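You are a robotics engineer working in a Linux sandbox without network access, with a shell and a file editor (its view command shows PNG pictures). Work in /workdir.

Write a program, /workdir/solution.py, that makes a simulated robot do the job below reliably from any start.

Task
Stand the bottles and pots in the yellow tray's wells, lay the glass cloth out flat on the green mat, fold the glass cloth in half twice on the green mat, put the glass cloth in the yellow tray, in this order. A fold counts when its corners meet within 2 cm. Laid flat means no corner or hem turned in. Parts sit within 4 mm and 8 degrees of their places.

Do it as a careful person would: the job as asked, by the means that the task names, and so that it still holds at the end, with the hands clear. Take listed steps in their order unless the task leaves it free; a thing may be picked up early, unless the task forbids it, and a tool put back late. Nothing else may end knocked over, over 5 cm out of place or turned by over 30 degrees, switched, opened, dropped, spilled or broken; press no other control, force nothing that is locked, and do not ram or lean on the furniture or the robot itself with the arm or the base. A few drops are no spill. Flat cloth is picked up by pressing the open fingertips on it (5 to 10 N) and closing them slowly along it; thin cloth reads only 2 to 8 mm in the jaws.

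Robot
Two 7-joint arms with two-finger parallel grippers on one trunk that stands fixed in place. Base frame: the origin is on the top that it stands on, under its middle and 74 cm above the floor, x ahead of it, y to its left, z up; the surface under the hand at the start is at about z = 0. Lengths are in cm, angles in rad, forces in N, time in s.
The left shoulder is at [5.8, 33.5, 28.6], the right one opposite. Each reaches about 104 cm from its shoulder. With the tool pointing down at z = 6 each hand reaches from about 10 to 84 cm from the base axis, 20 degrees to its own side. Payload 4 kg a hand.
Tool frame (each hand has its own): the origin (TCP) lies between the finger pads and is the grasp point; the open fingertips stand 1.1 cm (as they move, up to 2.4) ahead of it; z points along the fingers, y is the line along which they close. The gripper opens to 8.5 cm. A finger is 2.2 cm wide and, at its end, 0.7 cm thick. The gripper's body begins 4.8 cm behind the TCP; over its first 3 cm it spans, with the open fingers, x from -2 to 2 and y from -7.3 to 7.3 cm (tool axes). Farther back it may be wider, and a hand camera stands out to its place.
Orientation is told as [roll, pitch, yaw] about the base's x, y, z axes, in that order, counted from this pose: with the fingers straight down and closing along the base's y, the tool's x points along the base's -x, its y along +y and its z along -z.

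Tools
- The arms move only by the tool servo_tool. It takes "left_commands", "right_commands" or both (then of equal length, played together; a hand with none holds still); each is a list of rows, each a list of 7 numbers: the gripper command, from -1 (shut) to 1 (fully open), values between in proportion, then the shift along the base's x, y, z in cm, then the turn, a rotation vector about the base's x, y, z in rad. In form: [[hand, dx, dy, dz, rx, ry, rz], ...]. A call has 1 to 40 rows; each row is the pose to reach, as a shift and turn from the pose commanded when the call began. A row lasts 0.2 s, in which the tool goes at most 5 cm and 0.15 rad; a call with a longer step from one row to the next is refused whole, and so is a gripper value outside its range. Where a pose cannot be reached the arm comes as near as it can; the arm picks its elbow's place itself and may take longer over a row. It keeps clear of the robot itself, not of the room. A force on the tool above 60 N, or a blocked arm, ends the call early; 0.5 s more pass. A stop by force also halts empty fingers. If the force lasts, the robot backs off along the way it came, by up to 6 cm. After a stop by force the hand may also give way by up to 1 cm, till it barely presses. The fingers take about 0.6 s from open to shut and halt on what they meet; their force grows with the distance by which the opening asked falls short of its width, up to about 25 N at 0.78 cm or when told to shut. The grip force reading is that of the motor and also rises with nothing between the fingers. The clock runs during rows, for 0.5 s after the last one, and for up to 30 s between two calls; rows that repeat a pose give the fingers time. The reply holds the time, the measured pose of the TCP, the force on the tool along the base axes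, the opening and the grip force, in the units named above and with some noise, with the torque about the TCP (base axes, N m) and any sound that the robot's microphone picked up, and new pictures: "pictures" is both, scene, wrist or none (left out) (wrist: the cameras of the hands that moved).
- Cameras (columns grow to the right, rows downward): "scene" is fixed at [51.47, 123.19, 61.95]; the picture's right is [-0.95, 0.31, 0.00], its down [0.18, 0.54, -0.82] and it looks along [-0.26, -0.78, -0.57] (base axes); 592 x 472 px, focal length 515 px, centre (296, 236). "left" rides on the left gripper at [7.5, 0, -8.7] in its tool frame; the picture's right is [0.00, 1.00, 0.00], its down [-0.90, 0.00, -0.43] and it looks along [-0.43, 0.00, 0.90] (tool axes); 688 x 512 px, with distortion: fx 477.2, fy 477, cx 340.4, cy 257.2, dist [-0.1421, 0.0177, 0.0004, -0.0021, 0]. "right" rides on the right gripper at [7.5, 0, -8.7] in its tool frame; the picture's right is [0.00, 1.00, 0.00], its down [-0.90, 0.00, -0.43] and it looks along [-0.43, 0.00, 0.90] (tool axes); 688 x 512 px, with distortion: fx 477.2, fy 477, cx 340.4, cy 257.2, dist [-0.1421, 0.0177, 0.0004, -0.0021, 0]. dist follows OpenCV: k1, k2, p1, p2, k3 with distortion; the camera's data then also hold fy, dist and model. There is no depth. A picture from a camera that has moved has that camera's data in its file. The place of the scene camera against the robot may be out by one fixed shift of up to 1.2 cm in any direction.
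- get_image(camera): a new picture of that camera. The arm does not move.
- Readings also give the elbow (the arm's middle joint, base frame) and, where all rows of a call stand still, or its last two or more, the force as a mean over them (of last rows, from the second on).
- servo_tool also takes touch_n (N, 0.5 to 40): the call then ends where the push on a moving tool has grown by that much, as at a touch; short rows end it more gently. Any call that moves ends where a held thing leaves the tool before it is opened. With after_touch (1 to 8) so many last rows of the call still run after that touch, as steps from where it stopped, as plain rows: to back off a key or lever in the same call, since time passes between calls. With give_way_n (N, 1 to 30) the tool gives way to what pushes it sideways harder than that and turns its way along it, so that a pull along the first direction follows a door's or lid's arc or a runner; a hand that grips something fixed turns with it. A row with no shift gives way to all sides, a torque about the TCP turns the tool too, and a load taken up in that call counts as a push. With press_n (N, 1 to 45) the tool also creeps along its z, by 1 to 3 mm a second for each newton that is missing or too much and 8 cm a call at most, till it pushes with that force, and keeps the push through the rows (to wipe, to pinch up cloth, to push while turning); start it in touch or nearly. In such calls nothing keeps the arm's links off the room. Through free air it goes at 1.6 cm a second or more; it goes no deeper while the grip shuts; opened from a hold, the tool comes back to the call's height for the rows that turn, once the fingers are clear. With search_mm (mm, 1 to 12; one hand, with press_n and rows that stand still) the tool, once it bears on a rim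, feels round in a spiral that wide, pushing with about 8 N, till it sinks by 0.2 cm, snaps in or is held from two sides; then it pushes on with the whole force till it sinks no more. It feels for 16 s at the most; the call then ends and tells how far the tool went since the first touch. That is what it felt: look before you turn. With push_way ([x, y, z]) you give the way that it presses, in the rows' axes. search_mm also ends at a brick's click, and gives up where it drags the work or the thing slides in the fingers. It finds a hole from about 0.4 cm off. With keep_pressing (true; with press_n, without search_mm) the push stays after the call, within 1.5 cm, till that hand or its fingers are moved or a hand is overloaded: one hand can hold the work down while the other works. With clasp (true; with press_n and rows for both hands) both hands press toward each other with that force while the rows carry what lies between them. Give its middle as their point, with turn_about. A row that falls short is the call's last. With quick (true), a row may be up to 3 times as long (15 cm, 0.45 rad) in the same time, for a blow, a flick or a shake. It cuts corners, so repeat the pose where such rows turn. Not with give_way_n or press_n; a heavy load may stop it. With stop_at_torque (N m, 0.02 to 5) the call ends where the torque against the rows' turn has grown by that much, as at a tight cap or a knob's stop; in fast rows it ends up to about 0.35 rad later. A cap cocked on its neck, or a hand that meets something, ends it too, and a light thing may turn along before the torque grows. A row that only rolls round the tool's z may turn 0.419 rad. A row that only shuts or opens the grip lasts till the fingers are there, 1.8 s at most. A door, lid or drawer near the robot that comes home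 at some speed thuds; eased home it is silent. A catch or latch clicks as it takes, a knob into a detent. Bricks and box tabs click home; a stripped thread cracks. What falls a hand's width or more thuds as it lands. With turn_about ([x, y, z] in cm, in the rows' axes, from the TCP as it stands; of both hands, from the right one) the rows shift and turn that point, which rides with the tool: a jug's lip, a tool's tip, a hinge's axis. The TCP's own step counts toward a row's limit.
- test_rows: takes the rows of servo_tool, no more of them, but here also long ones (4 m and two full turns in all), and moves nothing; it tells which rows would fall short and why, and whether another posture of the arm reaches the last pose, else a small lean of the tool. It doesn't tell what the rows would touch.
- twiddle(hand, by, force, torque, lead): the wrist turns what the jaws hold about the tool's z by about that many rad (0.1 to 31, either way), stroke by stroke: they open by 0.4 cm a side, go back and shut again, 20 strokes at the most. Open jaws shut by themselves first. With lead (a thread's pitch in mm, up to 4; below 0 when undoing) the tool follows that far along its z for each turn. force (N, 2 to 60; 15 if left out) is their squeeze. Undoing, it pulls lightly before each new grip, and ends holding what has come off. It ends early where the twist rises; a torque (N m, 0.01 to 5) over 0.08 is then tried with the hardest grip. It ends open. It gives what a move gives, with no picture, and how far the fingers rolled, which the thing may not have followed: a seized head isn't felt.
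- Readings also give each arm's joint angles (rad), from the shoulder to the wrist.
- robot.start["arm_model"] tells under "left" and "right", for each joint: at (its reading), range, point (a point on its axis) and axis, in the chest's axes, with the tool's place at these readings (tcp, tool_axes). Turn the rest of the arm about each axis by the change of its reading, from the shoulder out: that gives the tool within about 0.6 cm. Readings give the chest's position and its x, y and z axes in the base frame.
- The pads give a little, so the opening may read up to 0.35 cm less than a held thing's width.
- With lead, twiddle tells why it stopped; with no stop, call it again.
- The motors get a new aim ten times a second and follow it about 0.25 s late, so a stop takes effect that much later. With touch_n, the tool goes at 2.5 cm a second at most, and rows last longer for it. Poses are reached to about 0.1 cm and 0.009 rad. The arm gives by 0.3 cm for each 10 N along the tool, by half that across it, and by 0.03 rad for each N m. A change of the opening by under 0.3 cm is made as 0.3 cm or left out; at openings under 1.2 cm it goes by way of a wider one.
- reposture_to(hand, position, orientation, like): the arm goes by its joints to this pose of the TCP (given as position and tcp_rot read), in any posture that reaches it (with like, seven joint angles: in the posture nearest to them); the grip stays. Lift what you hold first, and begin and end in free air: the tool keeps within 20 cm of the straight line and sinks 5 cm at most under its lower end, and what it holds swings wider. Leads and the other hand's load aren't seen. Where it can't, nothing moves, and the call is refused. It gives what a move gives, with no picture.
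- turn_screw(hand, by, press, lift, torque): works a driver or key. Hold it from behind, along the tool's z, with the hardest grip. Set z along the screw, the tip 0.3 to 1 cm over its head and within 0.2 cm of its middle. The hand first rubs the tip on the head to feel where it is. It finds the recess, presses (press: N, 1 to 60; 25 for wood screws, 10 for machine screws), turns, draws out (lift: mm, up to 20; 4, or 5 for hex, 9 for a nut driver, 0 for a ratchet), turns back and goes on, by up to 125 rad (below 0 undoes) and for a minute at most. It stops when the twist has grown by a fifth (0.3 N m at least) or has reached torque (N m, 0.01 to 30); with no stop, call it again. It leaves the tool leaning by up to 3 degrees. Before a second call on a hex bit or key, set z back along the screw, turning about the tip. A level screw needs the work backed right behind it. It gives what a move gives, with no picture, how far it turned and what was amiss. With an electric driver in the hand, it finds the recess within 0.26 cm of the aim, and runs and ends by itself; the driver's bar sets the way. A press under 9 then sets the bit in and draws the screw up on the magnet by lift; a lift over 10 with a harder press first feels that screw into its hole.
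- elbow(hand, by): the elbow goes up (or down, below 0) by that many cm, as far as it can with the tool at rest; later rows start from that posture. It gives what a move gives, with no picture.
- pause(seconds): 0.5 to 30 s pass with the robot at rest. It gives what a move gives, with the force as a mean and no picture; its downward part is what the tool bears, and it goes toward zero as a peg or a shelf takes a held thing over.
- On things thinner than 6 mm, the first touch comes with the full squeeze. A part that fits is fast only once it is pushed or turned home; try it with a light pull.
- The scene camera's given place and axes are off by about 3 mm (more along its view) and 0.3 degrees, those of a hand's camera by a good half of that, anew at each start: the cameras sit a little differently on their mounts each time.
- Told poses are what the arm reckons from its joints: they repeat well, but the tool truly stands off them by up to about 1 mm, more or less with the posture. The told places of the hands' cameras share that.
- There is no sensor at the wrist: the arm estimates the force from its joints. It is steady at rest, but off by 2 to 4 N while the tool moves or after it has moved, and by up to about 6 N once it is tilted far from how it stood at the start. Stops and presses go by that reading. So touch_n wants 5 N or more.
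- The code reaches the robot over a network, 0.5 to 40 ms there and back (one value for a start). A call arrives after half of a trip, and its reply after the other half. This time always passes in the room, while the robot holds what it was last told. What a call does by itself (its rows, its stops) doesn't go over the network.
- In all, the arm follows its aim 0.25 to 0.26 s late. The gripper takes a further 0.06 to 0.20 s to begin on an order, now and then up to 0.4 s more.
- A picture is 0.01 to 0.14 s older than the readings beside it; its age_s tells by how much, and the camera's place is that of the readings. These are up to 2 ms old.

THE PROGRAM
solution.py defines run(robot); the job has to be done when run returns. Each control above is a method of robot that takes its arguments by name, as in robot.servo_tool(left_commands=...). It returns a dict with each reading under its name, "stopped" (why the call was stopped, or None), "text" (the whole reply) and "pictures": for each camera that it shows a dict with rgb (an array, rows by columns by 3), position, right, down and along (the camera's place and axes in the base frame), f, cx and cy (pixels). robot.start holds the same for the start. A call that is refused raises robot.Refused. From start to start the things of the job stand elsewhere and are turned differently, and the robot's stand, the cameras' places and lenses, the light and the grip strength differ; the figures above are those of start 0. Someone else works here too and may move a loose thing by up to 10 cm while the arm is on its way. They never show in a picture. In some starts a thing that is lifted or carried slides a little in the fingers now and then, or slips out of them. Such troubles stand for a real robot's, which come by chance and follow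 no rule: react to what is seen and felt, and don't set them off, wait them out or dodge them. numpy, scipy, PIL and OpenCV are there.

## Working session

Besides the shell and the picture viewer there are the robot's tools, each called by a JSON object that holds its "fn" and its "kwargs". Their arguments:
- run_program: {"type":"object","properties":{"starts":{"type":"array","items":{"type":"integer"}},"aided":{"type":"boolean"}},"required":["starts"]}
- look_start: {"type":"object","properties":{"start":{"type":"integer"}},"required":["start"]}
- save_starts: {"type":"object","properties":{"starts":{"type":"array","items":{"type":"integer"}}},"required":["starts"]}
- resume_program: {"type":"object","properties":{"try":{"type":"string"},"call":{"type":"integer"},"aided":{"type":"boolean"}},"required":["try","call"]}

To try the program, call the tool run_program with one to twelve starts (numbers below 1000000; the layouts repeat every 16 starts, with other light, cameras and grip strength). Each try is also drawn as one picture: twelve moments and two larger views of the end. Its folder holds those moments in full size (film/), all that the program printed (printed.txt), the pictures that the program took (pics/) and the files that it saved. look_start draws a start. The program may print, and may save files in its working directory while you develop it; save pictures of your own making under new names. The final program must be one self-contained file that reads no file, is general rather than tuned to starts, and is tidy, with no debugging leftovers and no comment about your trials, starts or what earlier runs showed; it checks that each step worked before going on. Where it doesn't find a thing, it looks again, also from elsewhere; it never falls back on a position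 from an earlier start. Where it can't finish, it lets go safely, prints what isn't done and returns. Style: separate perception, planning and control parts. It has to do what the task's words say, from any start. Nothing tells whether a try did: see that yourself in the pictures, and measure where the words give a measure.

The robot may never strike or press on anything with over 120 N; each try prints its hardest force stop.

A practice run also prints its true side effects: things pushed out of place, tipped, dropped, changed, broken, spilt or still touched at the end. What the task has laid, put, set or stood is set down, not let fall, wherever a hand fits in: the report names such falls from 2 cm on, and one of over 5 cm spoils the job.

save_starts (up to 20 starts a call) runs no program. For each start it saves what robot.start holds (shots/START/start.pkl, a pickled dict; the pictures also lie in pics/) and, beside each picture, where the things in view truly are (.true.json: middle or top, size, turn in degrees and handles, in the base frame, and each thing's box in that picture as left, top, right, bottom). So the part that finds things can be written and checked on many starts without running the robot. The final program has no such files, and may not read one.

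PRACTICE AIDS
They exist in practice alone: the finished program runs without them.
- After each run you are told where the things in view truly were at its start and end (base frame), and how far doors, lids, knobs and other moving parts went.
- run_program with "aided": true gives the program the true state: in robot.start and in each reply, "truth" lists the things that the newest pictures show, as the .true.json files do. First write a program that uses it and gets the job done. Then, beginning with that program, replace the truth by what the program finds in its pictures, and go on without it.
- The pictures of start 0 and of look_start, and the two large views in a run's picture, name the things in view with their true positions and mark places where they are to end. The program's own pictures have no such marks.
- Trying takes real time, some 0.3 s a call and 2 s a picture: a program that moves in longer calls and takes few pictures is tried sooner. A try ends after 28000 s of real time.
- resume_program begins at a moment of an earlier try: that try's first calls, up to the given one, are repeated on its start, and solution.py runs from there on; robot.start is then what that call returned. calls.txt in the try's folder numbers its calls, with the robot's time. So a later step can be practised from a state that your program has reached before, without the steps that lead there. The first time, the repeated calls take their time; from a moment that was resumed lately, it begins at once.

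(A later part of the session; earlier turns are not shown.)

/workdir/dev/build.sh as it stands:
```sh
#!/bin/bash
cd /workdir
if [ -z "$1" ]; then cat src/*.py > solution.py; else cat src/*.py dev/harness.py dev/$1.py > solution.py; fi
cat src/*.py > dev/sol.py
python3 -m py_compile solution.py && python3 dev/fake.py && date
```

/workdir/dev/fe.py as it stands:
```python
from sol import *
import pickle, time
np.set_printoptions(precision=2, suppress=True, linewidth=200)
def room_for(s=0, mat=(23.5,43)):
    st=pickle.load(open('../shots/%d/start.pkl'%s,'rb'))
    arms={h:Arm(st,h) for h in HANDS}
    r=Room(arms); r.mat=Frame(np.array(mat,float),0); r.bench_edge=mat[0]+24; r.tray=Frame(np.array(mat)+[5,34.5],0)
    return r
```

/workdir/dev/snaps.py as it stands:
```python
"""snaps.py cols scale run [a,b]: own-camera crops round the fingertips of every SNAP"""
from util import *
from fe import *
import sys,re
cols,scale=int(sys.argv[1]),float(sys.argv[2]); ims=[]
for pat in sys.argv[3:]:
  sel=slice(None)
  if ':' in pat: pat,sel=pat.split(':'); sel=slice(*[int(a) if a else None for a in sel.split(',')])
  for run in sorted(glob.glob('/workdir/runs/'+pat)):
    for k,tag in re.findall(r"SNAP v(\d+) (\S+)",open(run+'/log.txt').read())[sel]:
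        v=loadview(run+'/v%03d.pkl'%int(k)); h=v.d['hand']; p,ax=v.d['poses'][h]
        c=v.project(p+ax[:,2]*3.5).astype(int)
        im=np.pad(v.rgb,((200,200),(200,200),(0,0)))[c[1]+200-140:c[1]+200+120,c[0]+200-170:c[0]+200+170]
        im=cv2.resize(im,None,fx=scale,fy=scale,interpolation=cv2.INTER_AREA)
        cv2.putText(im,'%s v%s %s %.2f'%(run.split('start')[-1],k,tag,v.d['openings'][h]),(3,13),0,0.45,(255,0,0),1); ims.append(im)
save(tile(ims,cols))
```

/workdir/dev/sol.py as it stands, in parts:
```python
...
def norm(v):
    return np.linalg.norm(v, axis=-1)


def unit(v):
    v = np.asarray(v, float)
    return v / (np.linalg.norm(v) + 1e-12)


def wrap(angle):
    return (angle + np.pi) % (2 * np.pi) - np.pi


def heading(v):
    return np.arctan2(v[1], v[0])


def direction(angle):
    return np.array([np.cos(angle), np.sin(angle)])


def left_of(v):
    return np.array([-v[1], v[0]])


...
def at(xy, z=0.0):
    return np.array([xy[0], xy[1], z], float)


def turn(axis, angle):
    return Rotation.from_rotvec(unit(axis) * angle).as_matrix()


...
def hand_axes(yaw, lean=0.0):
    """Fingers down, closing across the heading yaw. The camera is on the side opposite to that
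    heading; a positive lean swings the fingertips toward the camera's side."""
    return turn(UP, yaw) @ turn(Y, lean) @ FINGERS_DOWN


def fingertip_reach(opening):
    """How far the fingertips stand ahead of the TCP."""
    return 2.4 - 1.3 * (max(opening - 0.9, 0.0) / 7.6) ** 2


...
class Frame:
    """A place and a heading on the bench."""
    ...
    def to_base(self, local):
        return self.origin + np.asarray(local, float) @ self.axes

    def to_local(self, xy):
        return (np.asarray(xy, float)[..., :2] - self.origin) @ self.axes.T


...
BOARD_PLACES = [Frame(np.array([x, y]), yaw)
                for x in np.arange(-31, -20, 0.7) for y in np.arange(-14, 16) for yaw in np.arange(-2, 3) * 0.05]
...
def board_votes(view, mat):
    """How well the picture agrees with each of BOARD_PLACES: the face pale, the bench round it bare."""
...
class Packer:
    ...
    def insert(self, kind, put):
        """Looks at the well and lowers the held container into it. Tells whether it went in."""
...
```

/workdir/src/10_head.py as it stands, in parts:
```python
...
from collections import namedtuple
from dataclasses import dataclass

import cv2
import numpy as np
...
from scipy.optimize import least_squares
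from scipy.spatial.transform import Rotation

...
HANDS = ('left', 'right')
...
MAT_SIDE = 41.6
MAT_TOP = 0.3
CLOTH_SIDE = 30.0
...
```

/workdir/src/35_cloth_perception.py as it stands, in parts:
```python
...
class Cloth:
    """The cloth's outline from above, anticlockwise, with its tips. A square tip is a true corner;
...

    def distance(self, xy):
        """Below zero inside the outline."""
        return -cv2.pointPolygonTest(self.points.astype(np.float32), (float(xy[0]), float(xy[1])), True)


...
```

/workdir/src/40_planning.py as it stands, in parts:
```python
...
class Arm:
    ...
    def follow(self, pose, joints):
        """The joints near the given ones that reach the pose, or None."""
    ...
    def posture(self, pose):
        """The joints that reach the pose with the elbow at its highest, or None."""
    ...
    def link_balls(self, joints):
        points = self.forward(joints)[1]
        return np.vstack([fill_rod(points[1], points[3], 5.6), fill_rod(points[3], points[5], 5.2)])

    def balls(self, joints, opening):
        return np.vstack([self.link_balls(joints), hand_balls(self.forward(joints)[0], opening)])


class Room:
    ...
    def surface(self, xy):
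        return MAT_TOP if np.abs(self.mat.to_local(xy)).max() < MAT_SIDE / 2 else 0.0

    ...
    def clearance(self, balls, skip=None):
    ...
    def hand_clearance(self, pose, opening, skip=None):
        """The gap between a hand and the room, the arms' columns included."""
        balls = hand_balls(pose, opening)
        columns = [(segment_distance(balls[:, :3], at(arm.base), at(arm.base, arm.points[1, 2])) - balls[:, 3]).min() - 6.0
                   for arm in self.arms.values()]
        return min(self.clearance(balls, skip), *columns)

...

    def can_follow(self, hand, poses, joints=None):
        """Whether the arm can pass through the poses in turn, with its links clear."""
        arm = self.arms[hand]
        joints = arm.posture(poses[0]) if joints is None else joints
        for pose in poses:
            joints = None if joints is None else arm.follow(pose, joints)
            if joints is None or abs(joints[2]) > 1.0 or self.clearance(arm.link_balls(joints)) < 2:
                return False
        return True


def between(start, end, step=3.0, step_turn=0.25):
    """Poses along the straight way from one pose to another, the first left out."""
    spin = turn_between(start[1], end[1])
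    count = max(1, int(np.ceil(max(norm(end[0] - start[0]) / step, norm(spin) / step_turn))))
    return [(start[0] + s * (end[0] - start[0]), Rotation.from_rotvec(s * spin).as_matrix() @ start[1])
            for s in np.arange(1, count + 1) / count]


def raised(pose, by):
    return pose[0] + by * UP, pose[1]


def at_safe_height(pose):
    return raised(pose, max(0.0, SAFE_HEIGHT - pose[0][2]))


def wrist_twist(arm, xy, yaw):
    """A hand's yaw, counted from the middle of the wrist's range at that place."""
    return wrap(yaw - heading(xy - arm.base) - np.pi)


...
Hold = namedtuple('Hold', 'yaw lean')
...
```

```bash
cd /workdir/dev; cut -c1-170 ../runs/013_start0/log.txt; python3 snaps.py 6 0.9 013_start0
```

```text
[  1 340/253] TRIAL 2.8 4 1.5707963267948966 press Hold(yaw=np.float64(1.5494725451653748), lean=0.0)
[  5 347/265] SNAP v2 above 4.03 [34.72 25.82  8.52] [[34.8, 28.6, 0.4], [17.2, 7.5, 1.2], [33.9, -13.6, 0.1], [48.1, 7.0, -9.4]]
[  8 354/284] SNAP v3 closed 0.21 [34.85 25.82  2.82] [[34.9, 28.7, 1.2], [17.3, 7.9, 1.2], [34.1, -13.6, 0.1], [48.2, 8.3, -9.2]]
[ 10 356/293] SNAP v4 lifted 0.21 [34.59 18.82 12.56] [[34.7, 21.7, 10.9], [17.2, 7.9, 1.3], [34.1, -13.6, 0.1], [47.2, 9.0, -8.3]]
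[ 12 359/302] SNAP v5 down 0.21 [34.77 26.36  2.84] [[34.8, 29.3, 1.2], [17.3, 8.1, 1.2], [34.1, -13.6, 0.1], [48.2, 8.3, -9.1]]
[ 14 362/313] SNAP v6 opened 4.03 [34.69 26.4   2.66] [[35.4, 29.2, 0.5], [17.3, 8.1, 1.3], [34.1, -13.6, 0.1], [48.0, 7.6, -9.5]]
[ 16 363/315] SNAP v7 risen 3.99 [34.72 26.38  8.55] [[35.4, 29.2, 0.9], [17.3, 8.1, 1.3], [34.1, -13.6, 0.1], [48.0, 7.6, -9.5]]
[ 16 363/315] TRIAL 3.0 3 0 press Hold(yaw=np.float64(-3.171957149874016), lean=0.0)
[ 21 370/321] SNAP v8 above 3.01 [35.28 26.2   8.6 ] [[35.4, 29.2, 0.9], [17.3, 8.1, 1.3], [34.1, -13.6, 0.1], [48.0, 7.6, -9.5]]
[ 24 379/334] SNAP v9 closed 0.1 [35.33 26.16  2.84] [[35.4, 27.3, 0.3], [17.4, 8.6, 1.3], [34.1, -12.8, 0.1], [47.7, 8.4, -9.7]]
[ 26 381/339] SNAP v10 lifted 0.1 [35.06 19.2  12.44] [[34.9, 21.3, 9.9], [17.4, 8.6, 1.3], [34.1, -12.8, 0.1], [47.2, 9.0, -9.2]]
[ 28 383/345] SNAP v11 down 0.0 [35.32 26.65  2.89] [[34.7, 28.3, 0.5], [17.5, 9.1, 1.3], [34.1, -12.6, 0.1], [47.6, 8.5, -9.7]]
[ 30 390/358] SNAP v12 opened 3.04 [35.26 26.72  2.81] [[34.3, 27.0, 1.8], [17.5, 9.2, 1.3], [34.1, -12.6, 0.1], [47.7, 8.5, -9.7]]
[ 32 392/361] SNAP v13 risen 3.04 [35.26 26.72  8.79] [[33.9, 28.6, 0.8], [17.5, 9.2, 1.3], [34.1, -12.6, 0.1], [47.7, 8.5, -9.7]]
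[ 32 392/361] TRIAL 3.0 3 0 air Hold(yaw=np.float64(-3.1367383227881174), lean=0.0)
[ 36 395/364] SNAP v14 above 3.04 [33.9  25.61  8.6 ] [[33.9, 28.6, 0.8], [17.5, 9.2, 1.3], [34.1, -12.6, 0.1], [47.7, 8.5, -9.7]]
[ 39 406/381] SNAP v15 closed 0.1 [33.95 25.58  2.88] [[34.1, 27.0, 0.4], [17.4, 9.3, 1.3], [34.0, -12.3, 0.1], [47.7, 8.8, -9.7]]
[ 41 408/385] SNAP v16 lifted 0.07 [33.91 18.53 12.45] [[35.1, 30.1, 1.1], [17.4, 9.3, 1.3], [34.0, -12.3, 0.1], [47.7, 8.7, -9.7]]
[ 43 410/388] SNAP v17 down 0.07 [33.85 26.14  3.24] [[35.3, 30.2, 1.0], [17.4, 9.3, 1.3], [34.0, -12.3, 0.1], [47.7, 8.7, -9.7]]
[ 45 412/392] SNAP v18 opened 3.04 [33.93 26.14  3.27] [[35.4, 30.3, 1.1], [17.4, 9.3, 1.3], [34.0, -12.3, 0.1], [47.7, 8.7, -9.7]]
[ 47 413/395] SNAP v19 risen 3.04 [33.95 26.14  9.35] [[35.3, 30.3, 1.0], [17.4, 9.3, 1.3], [34.0, -12.3, 0.1], [47.7, 8.7, -9.7]]
[ 47 413/395] TRIAL 1.0 3 0 air Hold(yaw=np.float64(-3.172099617968418), lean=0.0)
[ 51 417/398] SNAP v20 above 3.04 [35.28 29.3   8.66] [[35.3, 30.3, 1.0], [17.4, 9.3, 1.3], [34.0, -12.3, 0.1], [47.7, 8.7, -9.7]]
[ 54 423/407] SNAP v21 closed 0.17 [35.32 29.26  2.8 ] [[35.7, 29.2, 0.7], [17.5, 10.1, 1.3], [34.3, -11.4, 0.1], [47.7, 9.8, -9.7]]
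[ 56 425/414] SNAP v22 lifted 0.17 [35.07 22.29 12.41] [[35.4, 22.3, 10.3], [17.5, 10.1, 1.3], [34.3, -11.4, 0.1], [47.7, 9.8, -9.7]]
[ 58 427/420] SNAP v23 down 0.17 [35.24 29.86  3.23] [[35.6, 29.8, 1.1], [17.5, 10.1, 1.3], [34.3, -11.4, 0.1], [47.7, 9.8, -9.7]]
[ 60 430/423] SNAP v24 opened 3.04 [35.25 29.84  3.26] [[35.5, 31.0, 1.6], [17.5, 10.1, 1.3], [34.3, -11.4, 0.1], [47.7, 9.8, -9.7]]
[ 62 431/425] SNAP v25 risen 3.04 [35.28 29.8   9.33] [[35.5, 31.0, 1.6], [17.5, 10.1, 1.3], [34.3, -11.4, 0.1], [47.7, 9.8, -9.7]]
[ 62 431/425] TRIAL 1.3 4 0 air Hold(yaw=np.float64(-3.169886987438297), lean=0.0)
[ 66 434/428] SNAP v26 above 4.03 [35.4  29.69  8.44] [[35.5, 31.0, 1.6], [17.5, 10.1, 1.3], [34.3, -11.4, 0.1], [47.7, 9.8, -9.7]]
[ 69 441/440] SNAP v27 closed 0.17 [35.47 29.62  2.81] [[35.4, 29.6, 1.7], [17.7, 11.9, 1.3], [34.4, -9.6, 0.1], [47.8, 11.7, -9.8]]
[ 71 444/450] SNAP v28 lifted 0.17 [35.22 22.69 12.5 ] [[35.1, 22.7, 11.4], [17.8, 11.9, 1.3], [34.4, -9.6, 0.1], [47.7, 12.0, -9.7]]
[ 73 446/460] SNAP v29 down 0.17 [35.43 30.16  3.33] [[35.4, 30.2, 2.2], [17.8, 11.9, 1.3], [34.4, -9.6, 0.1], [47.8, 11.6, -9.8]]
[ 75 453/472] SNAP v30 opened 3.04 [35.43 30.15  3.32] [[35.1, 30.8, 2.1], [17.8, 11.9, 1.3], [34.4, -9.6, 0.1], [47.8, 11.6, -9.8]]
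[ 77 454/475] SNAP v31 risen 3.04 [35.44 30.17  9.32] [[35.3, 32.6, 1.0], [17.8, 11.9, 1.3], [34.4, -9.6, 0.1], [47.8, 11.6, -9.8]]
```

View /tmp/m.png

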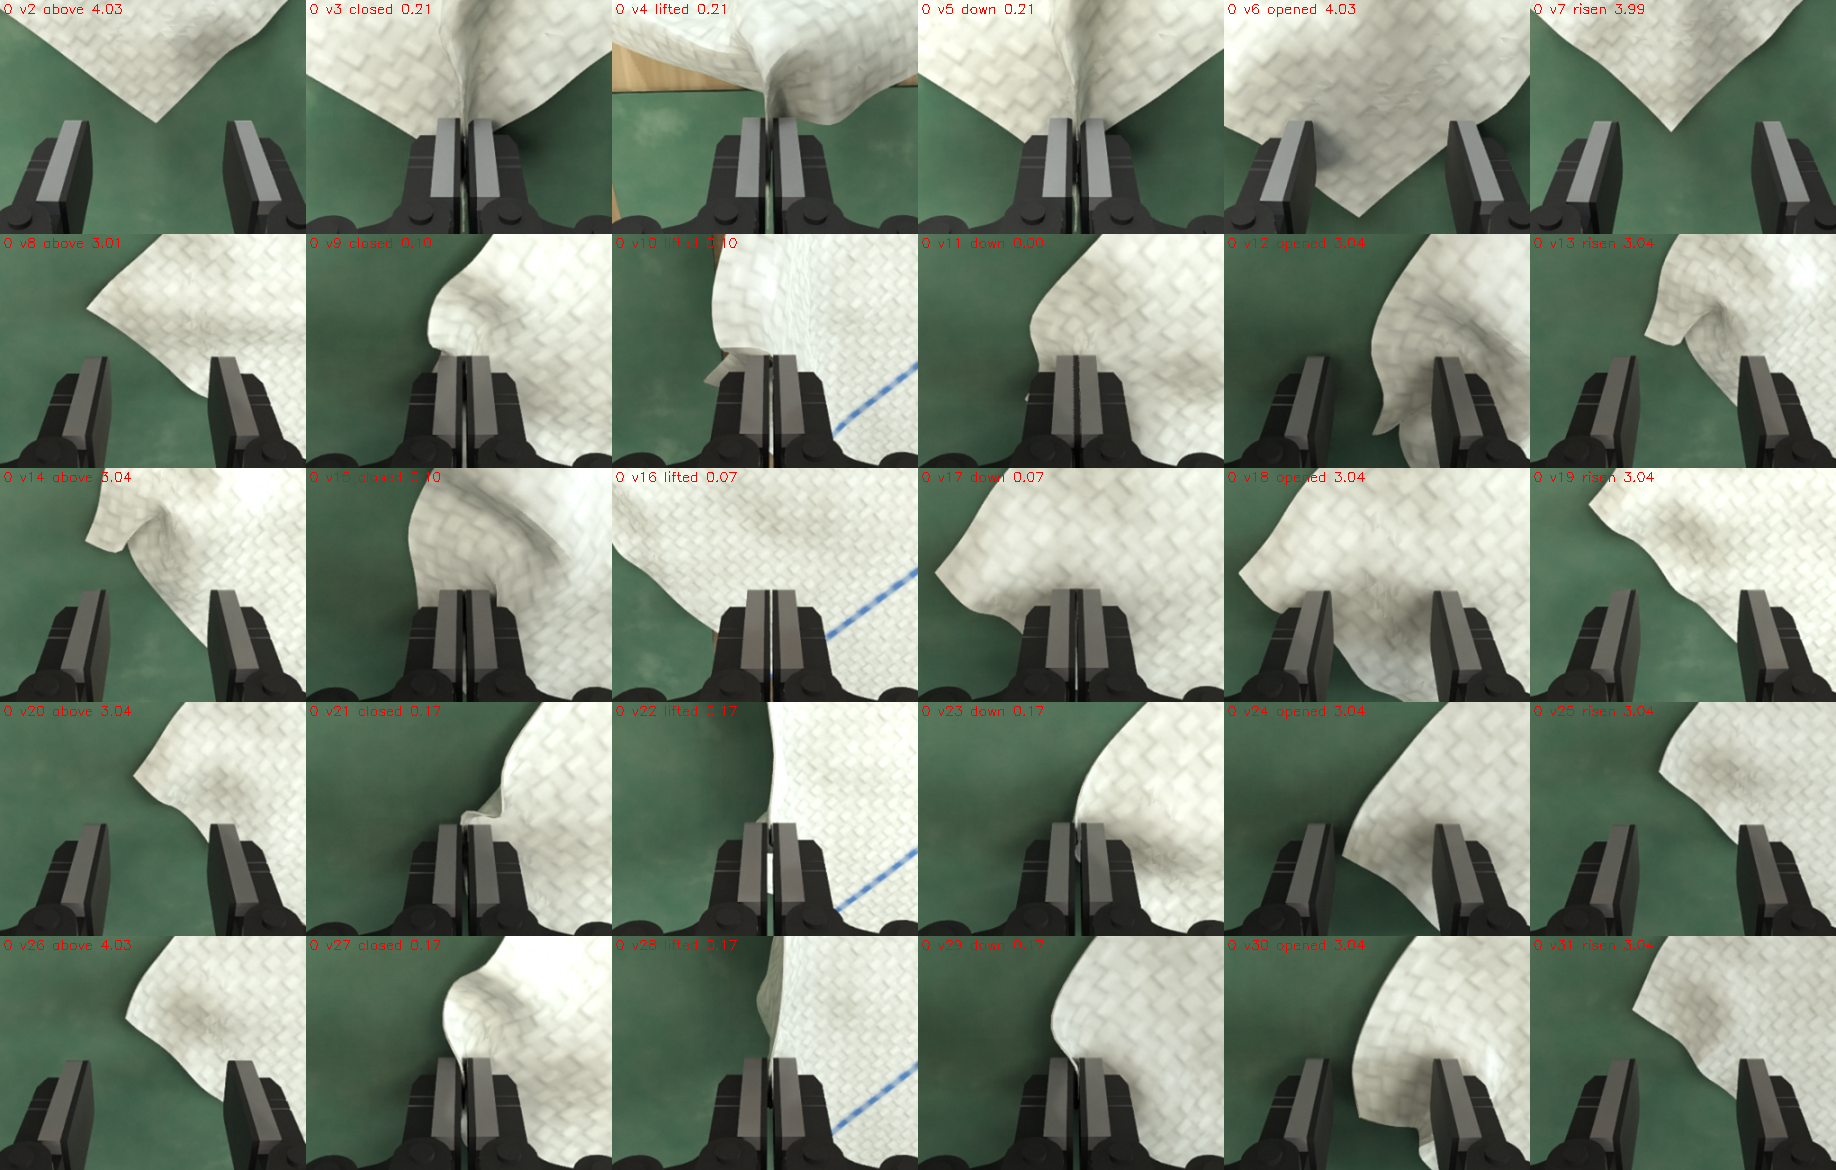

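```bash
cd /workdir; cat > src/50_cloth_planning.py <<'E'
# ======================================================================================
# Planning: the cloth
# ======================================================================================

PINCH_OPENING = 4.0
FINGER_HALF_WIDTH = 1.1
BITE = 2.5             # how far inside the cloth's edge the fingertips close
RELEASE_HEIGHT = 1.0

# A place on the cloth's edge, the direction into the cloth there, and the best direction to close along.
Edge = namedtuple('Edge', 'xy inward closing')
# One hand's part in a move: where it pinches and how, and the poses that follow.
Part = namedtuple('Part', 'edge hold poses')


def pinch_spot(room, edge):
    xy = edge.xy + BITE * edge.inward
    return at(xy, room.surface(xy))


def pinching_pose(room, edge, hold, opening=0.0):
    """The tool's pose with the fingertips on the bench. The inner one stays put as they close."""
    axes = hand_axes(hold.yaw, hold.lean)
    lower_edge = np.clip(-hold.lean / 0.2, -1, 1) * FINGER_HALF_WIDTH * axes[:, 0]
    outward = -np.sign(axes[:2, 1] @ edge.inward) * axes[:, 1]
    return pinch_spot(room, edge) + outward * opening / 2 - fingertip_reach(opening) * axes[:, 2] - lower_edge, axes


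def pinch_holds(room, hand, edge):
    """Ways to pinch at an edge, each with its cost."""
    arm, found = room.arms[hand], []
    for slew in (0.0, 0.35, -0.35, 0.7, -0.7):
        closing = heading(edge.closing) + slew
        for yaw in (closing + np.pi / 2, closing - np.pi / 2) if direction(closing) @ edge.inward > 0.68 else ():
            for lean in (0.0, -0.25, 0.25, -0.45, 0.45, -0.6, 0.6) if abs(wrist_twist(arm, edge.xy, yaw)) < 2.85 else ():
                pose = pinching_pose(room, edge, Hold(yaw, lean), PINCH_OPENING)
                if arm.posture(raised(pose, -0.7)) is not None and room.hand_clearance(pose, PINCH_OPENING) > 0.2 \
                        and room.can_follow(hand, between(at_safe_height(pose), pose, 6.0)):
                    found.append((2 * abs(lean) + 1.5 * abs(slew), Hold(yaw, lean)))
                    break
    return sorted(found)


def carrying_poses(arm, hold, track, slew):
    """Poses along a track (rows of the fingertips' x, y, z and the cloth's turn). The hand turns with
    the cloth, by slew more, and comes to tilt the way that suits its reach."""
    gone = np.r_[0, np.cumsum(norm(np.diff(track[:, :3], axis=0)))]
    poses = []
    for (*spot, turned), way in zip(track, gone):
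        reach, yaw = np.array(spot[:2]) - arm.base, hold.yaw + turned + slew * way / gone[-1]
        suited = unit(reach) * np.clip((np.hypot(norm(reach), spot[2] + 4) - 40) / 55, -0.6, 0.6)
        tilt = -hold.lean * direction(yaw)
        tilt += (suited - tilt) * min(1.0, way / 15)
        axes = turn(at(-left_of(tilt)), norm(tilt)) @ hand_axes(yaw)
        poses.append((spot - fingertip_reach(0.0) * axes[:, 2], axes))
    return poses[1:]


def hand_ways(room, hand, edge, track):
    """A hand's workable parts along a track, each with its cost and its postures."""
    arm, found = room.arms[hand], []
    for cost, hold in pinch_holds(room, hand, edge):
        start = arm.posture(pinching_pose(room, edge, hold))
        for slew in (0.0, 0.4, -0.4, 0.8, -0.8) if start is not None else ():
            poses = carrying_poses(arm, hold, track, slew)
            postures = room.postures_along(hand, poses, start)
            if postures and all(room.hand_clearance(pose, PINCH_OPENING) > 0.2 for pose in poses[::-2]):
                found.append((cost + 1.5 * abs(slew), Part(edge, hold, poses), [start] + postures))
                break
    return found


def plan_parts(room, edges, tracks):
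    """The cheapest parts for the hands that keep the arms apart: (cost, {hand: part}) or None."""
    ways = [hand_ways(room, hand, edges[hand], tracks[hand]) for hand in edges]
    for choice in sorted(product(*ways), key=lambda choice: sum(way[0] for way in choice)):
        if len(choice) == 1 or all(room.arms_apart(dict(zip(edges, postures)), PINCH_OPENING) > 0.5
                                   for postures in list(zip(*(way[2] for way in choice)))[::2]):
            return sum(way[0] for way in choice), {hand: way[1] for hand, way in zip(edges, choice)}
    return None


def lay_tracks(room, edges, source, goal, drop):
    """Tracks that lift the cloth till it hangs free, and draw it down on the bench so that the held
    edge ends at the goal. The frames lie mid-edge and head into the cloth; drop is the hanging length."""
    swing, ahead = wrap(goal.yaw - source.yaw), direction(goal.yaw)
    keys = np.array([(*source.origin, 0, 0), (*source.origin, 3, 0),
                     (*(source.origin + 0.3 * drop * unit(room.cloth.centre - source.origin)), 0.7 * drop, 0.1 * swing),
                     (*(goal.origin + (drop + 6) * ahead), drop + 4, swing),
                     (*(goal.origin + (drop + 2) * ahead), drop - 3, swing),
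                     (*(goal.origin + 3 * ahead), 3, swing), (*goal.origin, RELEASE_HEIGHT, swing)])
    keys = np.insert(keys, 3, (*(0.7 * keys[2, :2] + 0.3 * keys[3, :2]), drop + 4, 0.3 * swing), 0)
    steps = np.vstack([keys[:1]] + [np.linspace(a, b, 2 + int(max(norm(b[:3] - a[:3]) / 4, abs(b[3] - a[3]) / 0.2)))[1:]
                                    for a, b in zip(keys, keys[1:])])
    tracks = {}
    for hand, edge in edges.items():
        spot = pinch_spot(room, edge)
        local = source.to_local(spot)
        tracks[hand] = np.array([(*Frame(step[:2], source.yaw + step[3]).to_base(local * [1, 1 - 0.02 * min(step[2], 1)]),
                                  step[2] + MAT_TOP, step[3]) for step in steps])
    return tracks


def flat_place(room):
    """The middle of the cloth's back hem when it lies on the mat, clear of the left arm's column."""
    base = room.arms['left'].base
    x = np.clip(room.mat.origin[0] + MAT_SIDE / 2 - CLOTH_SIDE - 1.0, base[0] + 5.8, base[0] + 9)
    y = np.clip(base[1] + 3, *(room.mat.origin[1] + np.array([-1, 1]) * ((MAT_SIDE - CLOTH_SIDE) / 2 - 0.8)))
    return Frame(np.array([x, y]), 0.0)


def work_places(room, length):
    """Where a cloth of that length can be drawn out on the free bench."""
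    x, y = room.bench_edge - 17, room.mat.origin[1]
    places = [Frame(np.array([x, y + aside]), np.pi / 2) for aside in (-46, -30)] \
        + [Frame(np.array([x, y + aside + length]), -np.pi / 2) for aside in (-43, -30)]
    if length < CLOTH_SIDE + 1:
        places.append(Frame(np.array([x - 15, y - 33]), 0.0))
    return places


def corner_edge(tip, closing):
    return Edge(tip.xy, tip.inward, closing)


def hem_grips(cloth):
    """Pairs of edges on one straight hem that begins at a corner, the widest first, each with the
    frame in the middle of that hem."""
    found = []
    for tip in cloth.corners:
        for along, length in tip.hems:
            inward = left_of(along) * np.sign(left_of(along) @ tip.inward)
            far = [other for other in cloth.tips if abs(norm(other.xy - tip.xy) - CLOTH_SIDE) < 1.5
                   and unit(other.xy - tip.xy) @ along > 0.97 and abs(other.angle - np.pi / 2) < 0.4]
            if far and length > 8:
                second, worth = corner_edge(far[0], inward), CLOTH_SIDE + 3 * far[0].square
            elif length > 13:
                worth = min(length, CLOTH_SIDE) - 2
                second = Edge(cloth.nearest(tip.xy + worth * along), inward, inward)
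            else:
                continue
            along = unit(second.xy - tip.xy)
            source = Frame(tip.xy + CLOTH_SIDE / 2 * along, heading(left_of(along) * np.sign(left_of(along) @ inward)))
            found.append((worth, (corner_edge(tip, inward), second), source))
    return sorted(found, key=lambda grip: -grip[0])


def plan_lay(room, edges, source, goals, drop):
    """The easiest way to lay the cloth from the edges to one of the goals: {hand: part} or None."""
    options = []
    for hands in (HANDS, HANDS[::-1]):
        for flipped in (0, 1)[:len(edges)]:
            start = Frame(source.origin, source.yaw + flipped * np.pi)
            for goal in goals:
                tracks = lay_tracks(room, dict(zip(hands, edges)), start, goal, drop)
                reach = max(np.abs(norm(track[:, :2] - room.arms[hand].base) - 45).max() for hand, track in tracks.items())
                crossed = len(edges) > 1 and (tracks['left'] - tracks['right'])[:, 1].min() < -8
                if reach < 36 and not crossed:
                    options.append((abs(wrap(goal.yaw - start.yaw)) + FLIP_COST * flipped + reach / 15, hands, tracks))
    for _, hands, tracks in sorted(options, key=lambda option: option[0])[:6]:
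        plan = plan_parts(room, dict(zip(hands, edges)), tracks)
        if plan is not None:
            return plan[1]
    return None


FLIP_COST = 1.0


def plan_hem_lay(room, edges, source):
    span = norm(edges[0].xy - edges[1].xy)
    drop = np.hypot(CLOTH_SIDE, CLOTH_SIDE - span) - 2
    return (span > 22 and plan_lay(room, edges, source, [flat_place(room)], drop)) \
        or plan_lay(room, edges, source, work_places(room, CLOTH_SIDE), drop)


def plan_tip_lay(room, tip):
    drop = np.sqrt(2) * CLOTH_SIDE - (BITE if tip.square else 6)
    return plan_lay(room, [corner_edge(tip, tip.inward)], Frame(tip.xy, heading(tip.inward)), work_places(room, drop), drop)


E
python3 - <<'E'
p='/workdir/src/40_planning.py'; s=open(p).read()
a=s.index('    def can_follow'); b=s.index('def between')
s=s[:a]+'''    def postures_along(self, hand, poses, joints):
        """The joints at each pose in turn, or None where the arm cannot follow with its links clear."""
        arm, postures = self.arms[hand], []
        for pose in poses:
            joints = None if joints is None else arm.follow(pose, joints)
            if joints is None or abs(joints[2]) > 1.0 or self.clearance(arm.link_balls(joints)) < 2:
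                return None
            postures.append(joints)
        return postures

    def can_follow(self, hand, poses):
        return self.postures_along(hand, poses, self.arms[hand].posture(poses[0])) is not None

    def arms_apart(self, postures, opening):
        left, right = (self.arms[hand].balls(postures[hand], opening) for hand in HANDS)
        return (cdist(left[:, :3], right[:, :3]) - left[:, 3:] - right[:, 3]).min()


'''+s[b:]
open(p,'w').write(s)
p='/workdir/src/10_head.py'; s=open(p).read()
s=s.replace("from dataclasses import dataclass\n","from dataclasses import dataclass\nfrom itertools import product\n").replace("from scipy.spatial.transform","from scipy.spatial.distance import cdist\nfrom scipy.spatial.transform")
open(p,'w').write(s)
p='/workdir/src/35_cloth_perception.py'; s=open(p).read()
s=s.replace('''    def distance(self, xy):''','''    def nearest(self, xy):
        return self.points[np.argmin(norm(self.points - xy))]

    def distance(self, xy):''')
open(p,'w').write(s)
E
dev/build.sh t_pin1
cat > dev/e5.py <<'E'
from util import *
from fe import *
def square(origin,yaw,w=30,h=30):
    f=Frame(np.array(origin,float),yaw); c=[(0,-w/2),(h,-w/2),(h,w/2),(0,w/2)]
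    pts=np.vstack([np.linspace(c[i],c[(i+1)%4],300,endpoint=False) for i in range(4)])
    return Cloth(f.to_base(pts),np.ones(len(pts),bool))
def desc(plan):
    return plan and {h:(p.edge.xy, round(wrap(p.hold.yaw),2),p.hold.lean, p.poses[-1][0]) for h,p in plan.items()}
if __name__=='__main__':
  for mat in ((23.5,43),(23.5,38),(23.5,33),(18.5,38)):
    r=room_for(0,mat); r.board_votes[[i for i,p in enumerate(BOARD_PLACES) if abs(p.origin[0]+26.1)<.3 and p.origin[1]==2 and p.yaw==0][0]]=1
    fp=flat_place(r); print('mat',mat,fp)
    for org,yaw in ((fp.origin,0),((mat[0]+7,mat[1]-46),np.pi/2),((mat[0]+7,mat[1]-30),np.pi/2),((mat[0]-8,mat[1]-33),0.2)):
        r.cloth=c=square(org,yaw)
        for w,edges,src in hem_grips(c)[::2]:
            t=time.time(); plan=plan_lay(r,edges,src,[fp],28); print('  ',org,'%.2f'%src.yaw,desc(plan),'%.1fs'%(time.time()-t))
E
cd dev; python3 e5.py | sed 's/array//g; s/np.float64//g'
```

```text
undefined: ['holds_at']
unknown attrs: ['STEP', 'yaw']
unused: ['begin', 'hem_grips', 'look_at_cloth', 'pinch', 'plan_hem_lay', 'plan_tip_lay', 'unpinch']
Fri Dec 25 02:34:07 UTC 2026
mat (23.5, 43) Frame(origin=([13.3, 38. ]), yaw=0.0)
   [13.3 38. ] 1.57 None 1.9s
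   [13.3 38. ] -3.14 {'right': (([43.3, 23. ]), (1.57), 0.0, ([11.46, 24.24,  3.56])), 'left': (([43.3, 53. ]), (1.57), 0.0, ([11.79, 51.8 ,  3.54]))} 0.9s
   [13.3 38. ] -1.57 None 0.0s
   [13.3 38. ] 0.00 {'left': (([13.3, 53. ]), (-1.57), -0.25, ([15.44, 51.7 ,  3.56])), 'right': (([13.3, 23. ]), (1.92), -0.25, ([14.94, 24.23,  3.56]))} 0.7s
   (30.5, -3) -3.14 {'right': (([45.5, -3. ]), (1.57), 0.0, ([11.46, 24.24,  3.56])), 'left': (([45.5, 27. ]), (1.57), 0.0, ([11.79, 51.8 ,  3.54]))} 1.1s
   (30.5, -3) -1.57 {'left': (([45.5, 27. ]), (3.14), 0.0, ([15.44, 51.7 ,  3.56])), 'right': (([15.5, 27. ]), (3.14), -0.25, ([14.94, 24.23,  3.56]))} 1.0s
   (30.5, -3) 0.00 None 0.6s
   (30.5, -3) 1.57 {'left': (([15.5, -3. ]), (-3.14), 0.0, ([15.44, 51.7 ,  3.56])), 'right': (([45.5, -3. ]), (0.0), 0.0, ([14.94, 24.23,  3.56]))} 1.0s
   (30.5, 13) -3.14 {'right': (([45.5, 13. ]), (1.57), 0.0, ([11.46, 24.24,  3.56])), 'left': (([45.5, 43. ]), (1.57), 0.0, ([11.79, 51.8 ,  3.54]))} 1.0s
   (30.5, 13) -1.57 None 0.4s
   (30.5, 13) 0.00 {'left': (([15.5, 43. ]), (-1.57), -0.6, ([15.44, 51.7 ,  3.56])), 'right': (([15.5, 13. ]), (-1.57), 0.0, ([14.94, 24.23,  3.56]))} 0.6s
   (30.5, 13) 1.57 {'left': (([15.5, 13. ]), (-3.14), -0.25, ([15.44, 51.7 ,  3.56])), 'right': (([45.5, 13. ]), (-3.14), 0.0, ([14.94, 24.23,  3.56]))} 0.8s
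   (15.5, 10) 1.77 {'left': (([18.48, -4.7 ]), (-2.94), 0.0, ([15.44, 51.7 ,  3.56])), 'right': (([47.88,  1.26]), (-2.94), 0.0, ([14.94, 24.23,  3.56]))} 0.9s
   (15.5, 10) -2.94 {'right': (([47.88,  1.26]), (1.77), 0.0, ([11.46, 24.24,  3.56])), 'left': (([41.92, 30.66]), (1.77), 0.0, ([11.79, 51.8 ,  3.54]))} 1.3s
   (15.5, 10) -1.37 {'left': (([41.92, 30.66]), (-2.94), 0.0, ([15.44, 51.7 ,  3.56])), 'right': (([12.52, 24.7 ]), (-2.94), -0.25, ([14.94, 24.23,  3.56]))} 0.5s
   (15.5, 10) 0.20 None 0.8s
mat (23.5, 38) Frame(origin=([13.3, 36. ]), yaw=0.0)
   [13.3 36. ] 1.57 None 1.8s
   [13.3 36. ] -3.14 {'right': (([43.3, 21. ]), (1.57), 0.0, ([11.46, 22.32,  3.59])), 'left': (([43.3, 51. ]), (1.57), 0.0, ([11.84, 49.86,  3.51]))} 0.7s
   [13.3 36. ] -1.57 None 0.0s
   [13.3 36. ] 0.00 {'left': (([13.3, 51. ]), (-1.57), -0.45, ([15.51, 49.74,  3.53])), 'right': (([13.3, 21. ]), (-1.57), 0.45, ([14.95, 22.31,  3.59]))} 0.6s
   (30.5, -8) -3.14 {'right': (([45.5, -8. ]), (1.57), 0.0, ([11.46, 22.32,  3.59])), 'left': (([45.5, 22. ]), (1.57), 0.0, ([11.84, 49.86,  3.51]))} 0.9s
   (30.5, -8) -1.57 {'left': (([45.5, 22. ]), (3.14), 0.0, ([15.51, 49.74,  3.53])), 'right': (([15.5, 22. ]), (3.14), 0.0, ([14.95, 22.31,  3.59]))} 0.9s
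   (30.5, -8) 0.00 {'left': (([15.5, 22. ]), (1.57), -0.45, ([15.51, 49.74,  3.53])), 'right': (([15.5, -8. ]), (1.57), 0.0, ([14.95, 22.31,  3.59]))} 0.7s
   (30.5, -8) 1.57 {'left': (([15.5, -8. ]), (-3.14), 0.0, ([15.51, 49.74,  3.53])), 'right': (([45.5, -8. ]), (0.0), 0.0, ([14.95, 22.31,  3.59]))} 0.9s
   (30.5, 8) -3.14 {'right': (([45.5,  8. ]), (1.57), 0.0, ([11.46, 22.32,  3.59])), 'left': (([45.5, 38. ]), (1.57), 0.0, ([11.84, 49.86,  3.51]))} 0.7s
   (30.5, 8) -1.57 None 0.7s
   (30.5, 8) 0.00 {'left': (([15.5, 38. ]), (-1.92), -0.6, ([15.51, 49.74,  3.53])), 'right': (([15.5,  8. ]), (-1.57), 0.0, ([14.95, 22.31,  3.59]))} 0.6s
   (30.5, 8) 1.57 {'left': (([15.5,  8. ]), (-3.14), 0.0, ([15.51, 49.74,  3.53])), 'right': (([45.5,  8. ]), (-3.14), 0.0, ([14.95, 22.31,  3.59]))} 1.0s
   (15.5, 5) 1.77 {'left': (([18.48, -9.7 ]), (-2.94), 0.0, ([15.51, 49.74,  3.53])), 'right': (([47.88, -3.74]), (0.2), 0.0, ([14.95, 22.31,  3.59]))} 0.9s
   (15.5, 5) -2.94 {'right': (([47.88, -3.74]), (1.77), 0.0, ([11.46, 22.32,  3.59])), 'left': (([41.92, 25.66]), (1.77), 0.0, ([11.84, 49.86,  3.51]))} 0.9s
   (15.5, 5) -1.37 {'left': (([41.92, 25.66]), (-2.94), 0.0, ([15.51, 49.74,  3.53])), 'right': (([12.52, 19.7 ]), (-2.94), 0.0, ([14.95, 22.31,  3.59]))} 1.0s
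   (15.5, 5) 0.20 {'left': (([12.52, 19.7 ]), (1.77), -0.45, ([15.51, 49.74,  3.53])), 'right': (([18.48, -9.7 ]), (1.77), 0.0, ([14.95, 22.31,  3.59]))} 0.9s
mat (23.5, 33) Frame(origin=([13.3, 36. ]), yaw=0.0)
   [13.3 36. ] 1.57 None 1.9s
   [13.3 36. ] -3.14 {'right': (([43.3, 21. ]), (1.57), 0.0, ([11.46, 22.32,  3.59])), 'left': (([43.3, 51. ]), (1.57), 0.0, ([11.84, 49.86,  3.51]))} 0.7s
   [13.3 36. ] -1.57 None 0.0s
   [13.3 36. ] 0.00 {'left': (([13.3, 51. ]), (-1.57), -0.45, ([15.51, 49.74,  3.53])), 'right': (([13.3, 21. ]), (-1.57), 0.45, ([14.95, 22.31,  3.59]))} 0.7s
   (30.5, -13) -3.14 {'right': (([ 45.5, -13. ]), (1.57), 0.0, ([11.46, 22.32,  3.59])), 'left': (([45.5, 17. ]), (1.57), 0.0, ([11.84, 49.86,  3.51]))} 0.9s
   (30.5, -13) -1.57 {'left': (([45.5, 17. ]), (3.14), 0.0, ([15.51, 49.74,  3.53])), 'right': (([15.5, 17. ]), (3.14), 0.0, ([14.95, 22.31,  3.59]))} 0.9s
   (30.5, -13) 0.00 {'left': (([15.5, 17. ]), (1.57), -0.25, ([15.51, 49.74,  3.53])), 'right': (([ 15.5, -13. ]), (1.92), 0.25, ([14.95, 22.31,  3.59]))} 0.8s
   (30.5, -13) 1.57 {'left': (([ 15.5, -13. ]), (-3.14), 0.0, ([15.51, 49.74,  3.53])), 'right': (([ 45.5, -13. ]), (0.0), 0.0, ([14.95, 22.31,  3.59]))} 0.9s
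   (30.5, 3) -3.14 {'right': (([45.5,  3. ]), (1.57), 0.0, ([11.46, 22.32,  3.59])), 'left': (([45.5, 33. ]), (1.57), 0.0, ([11.84, 49.86,  3.51]))} 0.7s
   (30.5, 3) -1.57 {'left': (([45.5, 33. ]), (-3.14), 0.0, ([15.51, 49.74,  3.53])), 'right': (([15.5, 33. ]), (-3.14), -0.25, ([14.95, 22.31,  3.59]))} 0.6s
   (30.5, 3) 0.00 None 0.4s
   (30.5, 3) 1.57 {'left': (([15.5,  3. ]), (-3.14), 0.0, ([15.51, 49.74,  3.53])), 'right': (([45.5,  3. ]), (-3.14), 0.0, ([14.95, 22.31,  3.59]))} 1.1s
   (15.5, 0) 1.77 {'left': (([ 18.48, -14.7 ]), (-2.94), 0.0, ([15.51, 49.74,  3.53])), 'right': (([47.88, -8.74]), (0.2), 0.0, ([14.95, 22.31,  3.59]))} 1.1s
   (15.5, 0) -2.94 {'right': (([47.88, -8.74]), (1.77), 0.0, ([11.46, 22.32,  3.59])), 'left': (([41.92, 20.66]), (1.77), 0.0, ([11.84, 49.86,  3.51]))} 1.0s
   (15.5, 0) -1.37 {'left': (([41.92, 20.66]), (-2.94), 0.0, ([15.51, 49.74,  3.53])), 'right': (([12.52, 14.7 ]), (-2.94), 0.0, ([14.95, 22.31,  3.59]))} 0.9s
   (15.5, 0) 0.20 {'left': (([12.52, 14.7 ]), (1.77), -0.25, ([15.51, 49.74,  3.53])), 'right': (([ 18.48, -14.7 ]), (2.12), 0.25, ([14.95, 22.31,  3.59]))} 0.9s
mat (18.5, 38) Frame(origin=([11.82, 36.  ]), yaw=0.0)
   [11.82 36.  ] 1.57 None 1.3s
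   [11.82 36.  ] -3.14 {'right': (([41.82, 21.  ]), (1.57), 0.0, ([10.  , 22.33,  3.59])), 'left': (([41.82, 51.  ]), (1.57), 0.0, ([10.28, 49.9 ,  3.5 ]))} 0.7s
   [11.82 36.  ] -1.57 None 0.0s
   [11.82 36.  ] 0.00 {'left': (([11.82, 51.  ]), (-1.57), -0.45, ([13.98, 49.79,  3.52])), 'right': (([11.82, 21.  ]), (1.92), -0.25, ([13.49, 22.32,  3.59]))} 0.6s
   (25.5, -8) -3.14 {'right': (([40.5, -8. ]), (1.57), 0.0, ([10.  , 22.33,  3.59])), 'left': (([40.5, 22. ]), (1.57), 0.0, ([10.28, 49.9 ,  3.5 ]))} 0.8s
   (25.5, -8) -1.57 {'left': (([40.5, 22. ]), (3.14), 0.0, ([13.98, 49.79,  3.52])), 'right': (([10.5, 22. ]), (3.14), -0.25, ([13.49, 22.32,  3.59]))} 1.0s
   (25.5, -8) 0.00 {'left': (([10.5, 22. ]), (1.57), -0.45, ([13.98, 49.79,  3.52])), 'right': (([10.5, -8. ]), (1.92), 0.0, ([13.49, 22.32,  3.59]))} 0.3s
   (25.5, -8) 1.57 {'left': (([10.5, -8. ]), (-3.14), 0.0, ([13.98, 49.79,  3.52])), 'right': (([40.5, -8. ]), (0.0), 0.0, ([13.49, 22.32,  3.59]))} 0.9s
   (25.5, 8) -3.14 {'right': (([40.5,  8. ]), (1.57), 0.0, ([10.  , 22.33,  3.59])), 'left': (([40.5, 38. ]), (1.57), 0.0, ([10.28, 49.9 ,  3.5 ]))} 0.8s
   (25.5, 8) -1.57 None 0.4s
   (25.5, 8) 0.00 None 0.0s
   (25.5, 8) 1.57 {'right': (([10.5,  8. ]), (-3.14), 0.0, ([10.  , 22.33,  3.59])), 'left': (([40.5,  8. ]), (0.0), 0.0, ([10.28, 49.9 ,  3.5 ]))} 1.3s
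   (10.5, 5) 1.77 {'left': (([13.48, -9.7 ]), (-2.94), 0.0, ([13.98, 49.79,  3.52])), 'right': (([42.88, -3.74]), (0.2), 0.0, ([13.49, 22.32,  3.59]))} 0.9s
   (10.5, 5) -2.94 {'right': (([42.88, -3.74]), (1.77), 0.0, ([10.  , 22.33,  3.59])), 'left': (([36.92, 25.66]), (1.77), 0.0, ([10.28, 49.9 ,  3.5 ]))} 0.9s
   (10.5, 5) -1.37 {'left': (([36.92, 25.66]), (-2.94), 0.0, ([13.98, 49.79,  3.52])), 'right': (([ 7.52, 19.7 ]), (-2.94), -0.45, ([13.49, 22.32,  3.59]))} 0.8s
   (10.5, 5) 0.20 {'left': (([ 7.52, 19.7 ]), (1.42), -0.45, ([13.98, 49.79,  3.52])), 'right': (([13.48, -9.7 ]), (1.77), 0.0, ([13.49, 22.32,  3.59]))} 0.9s
```

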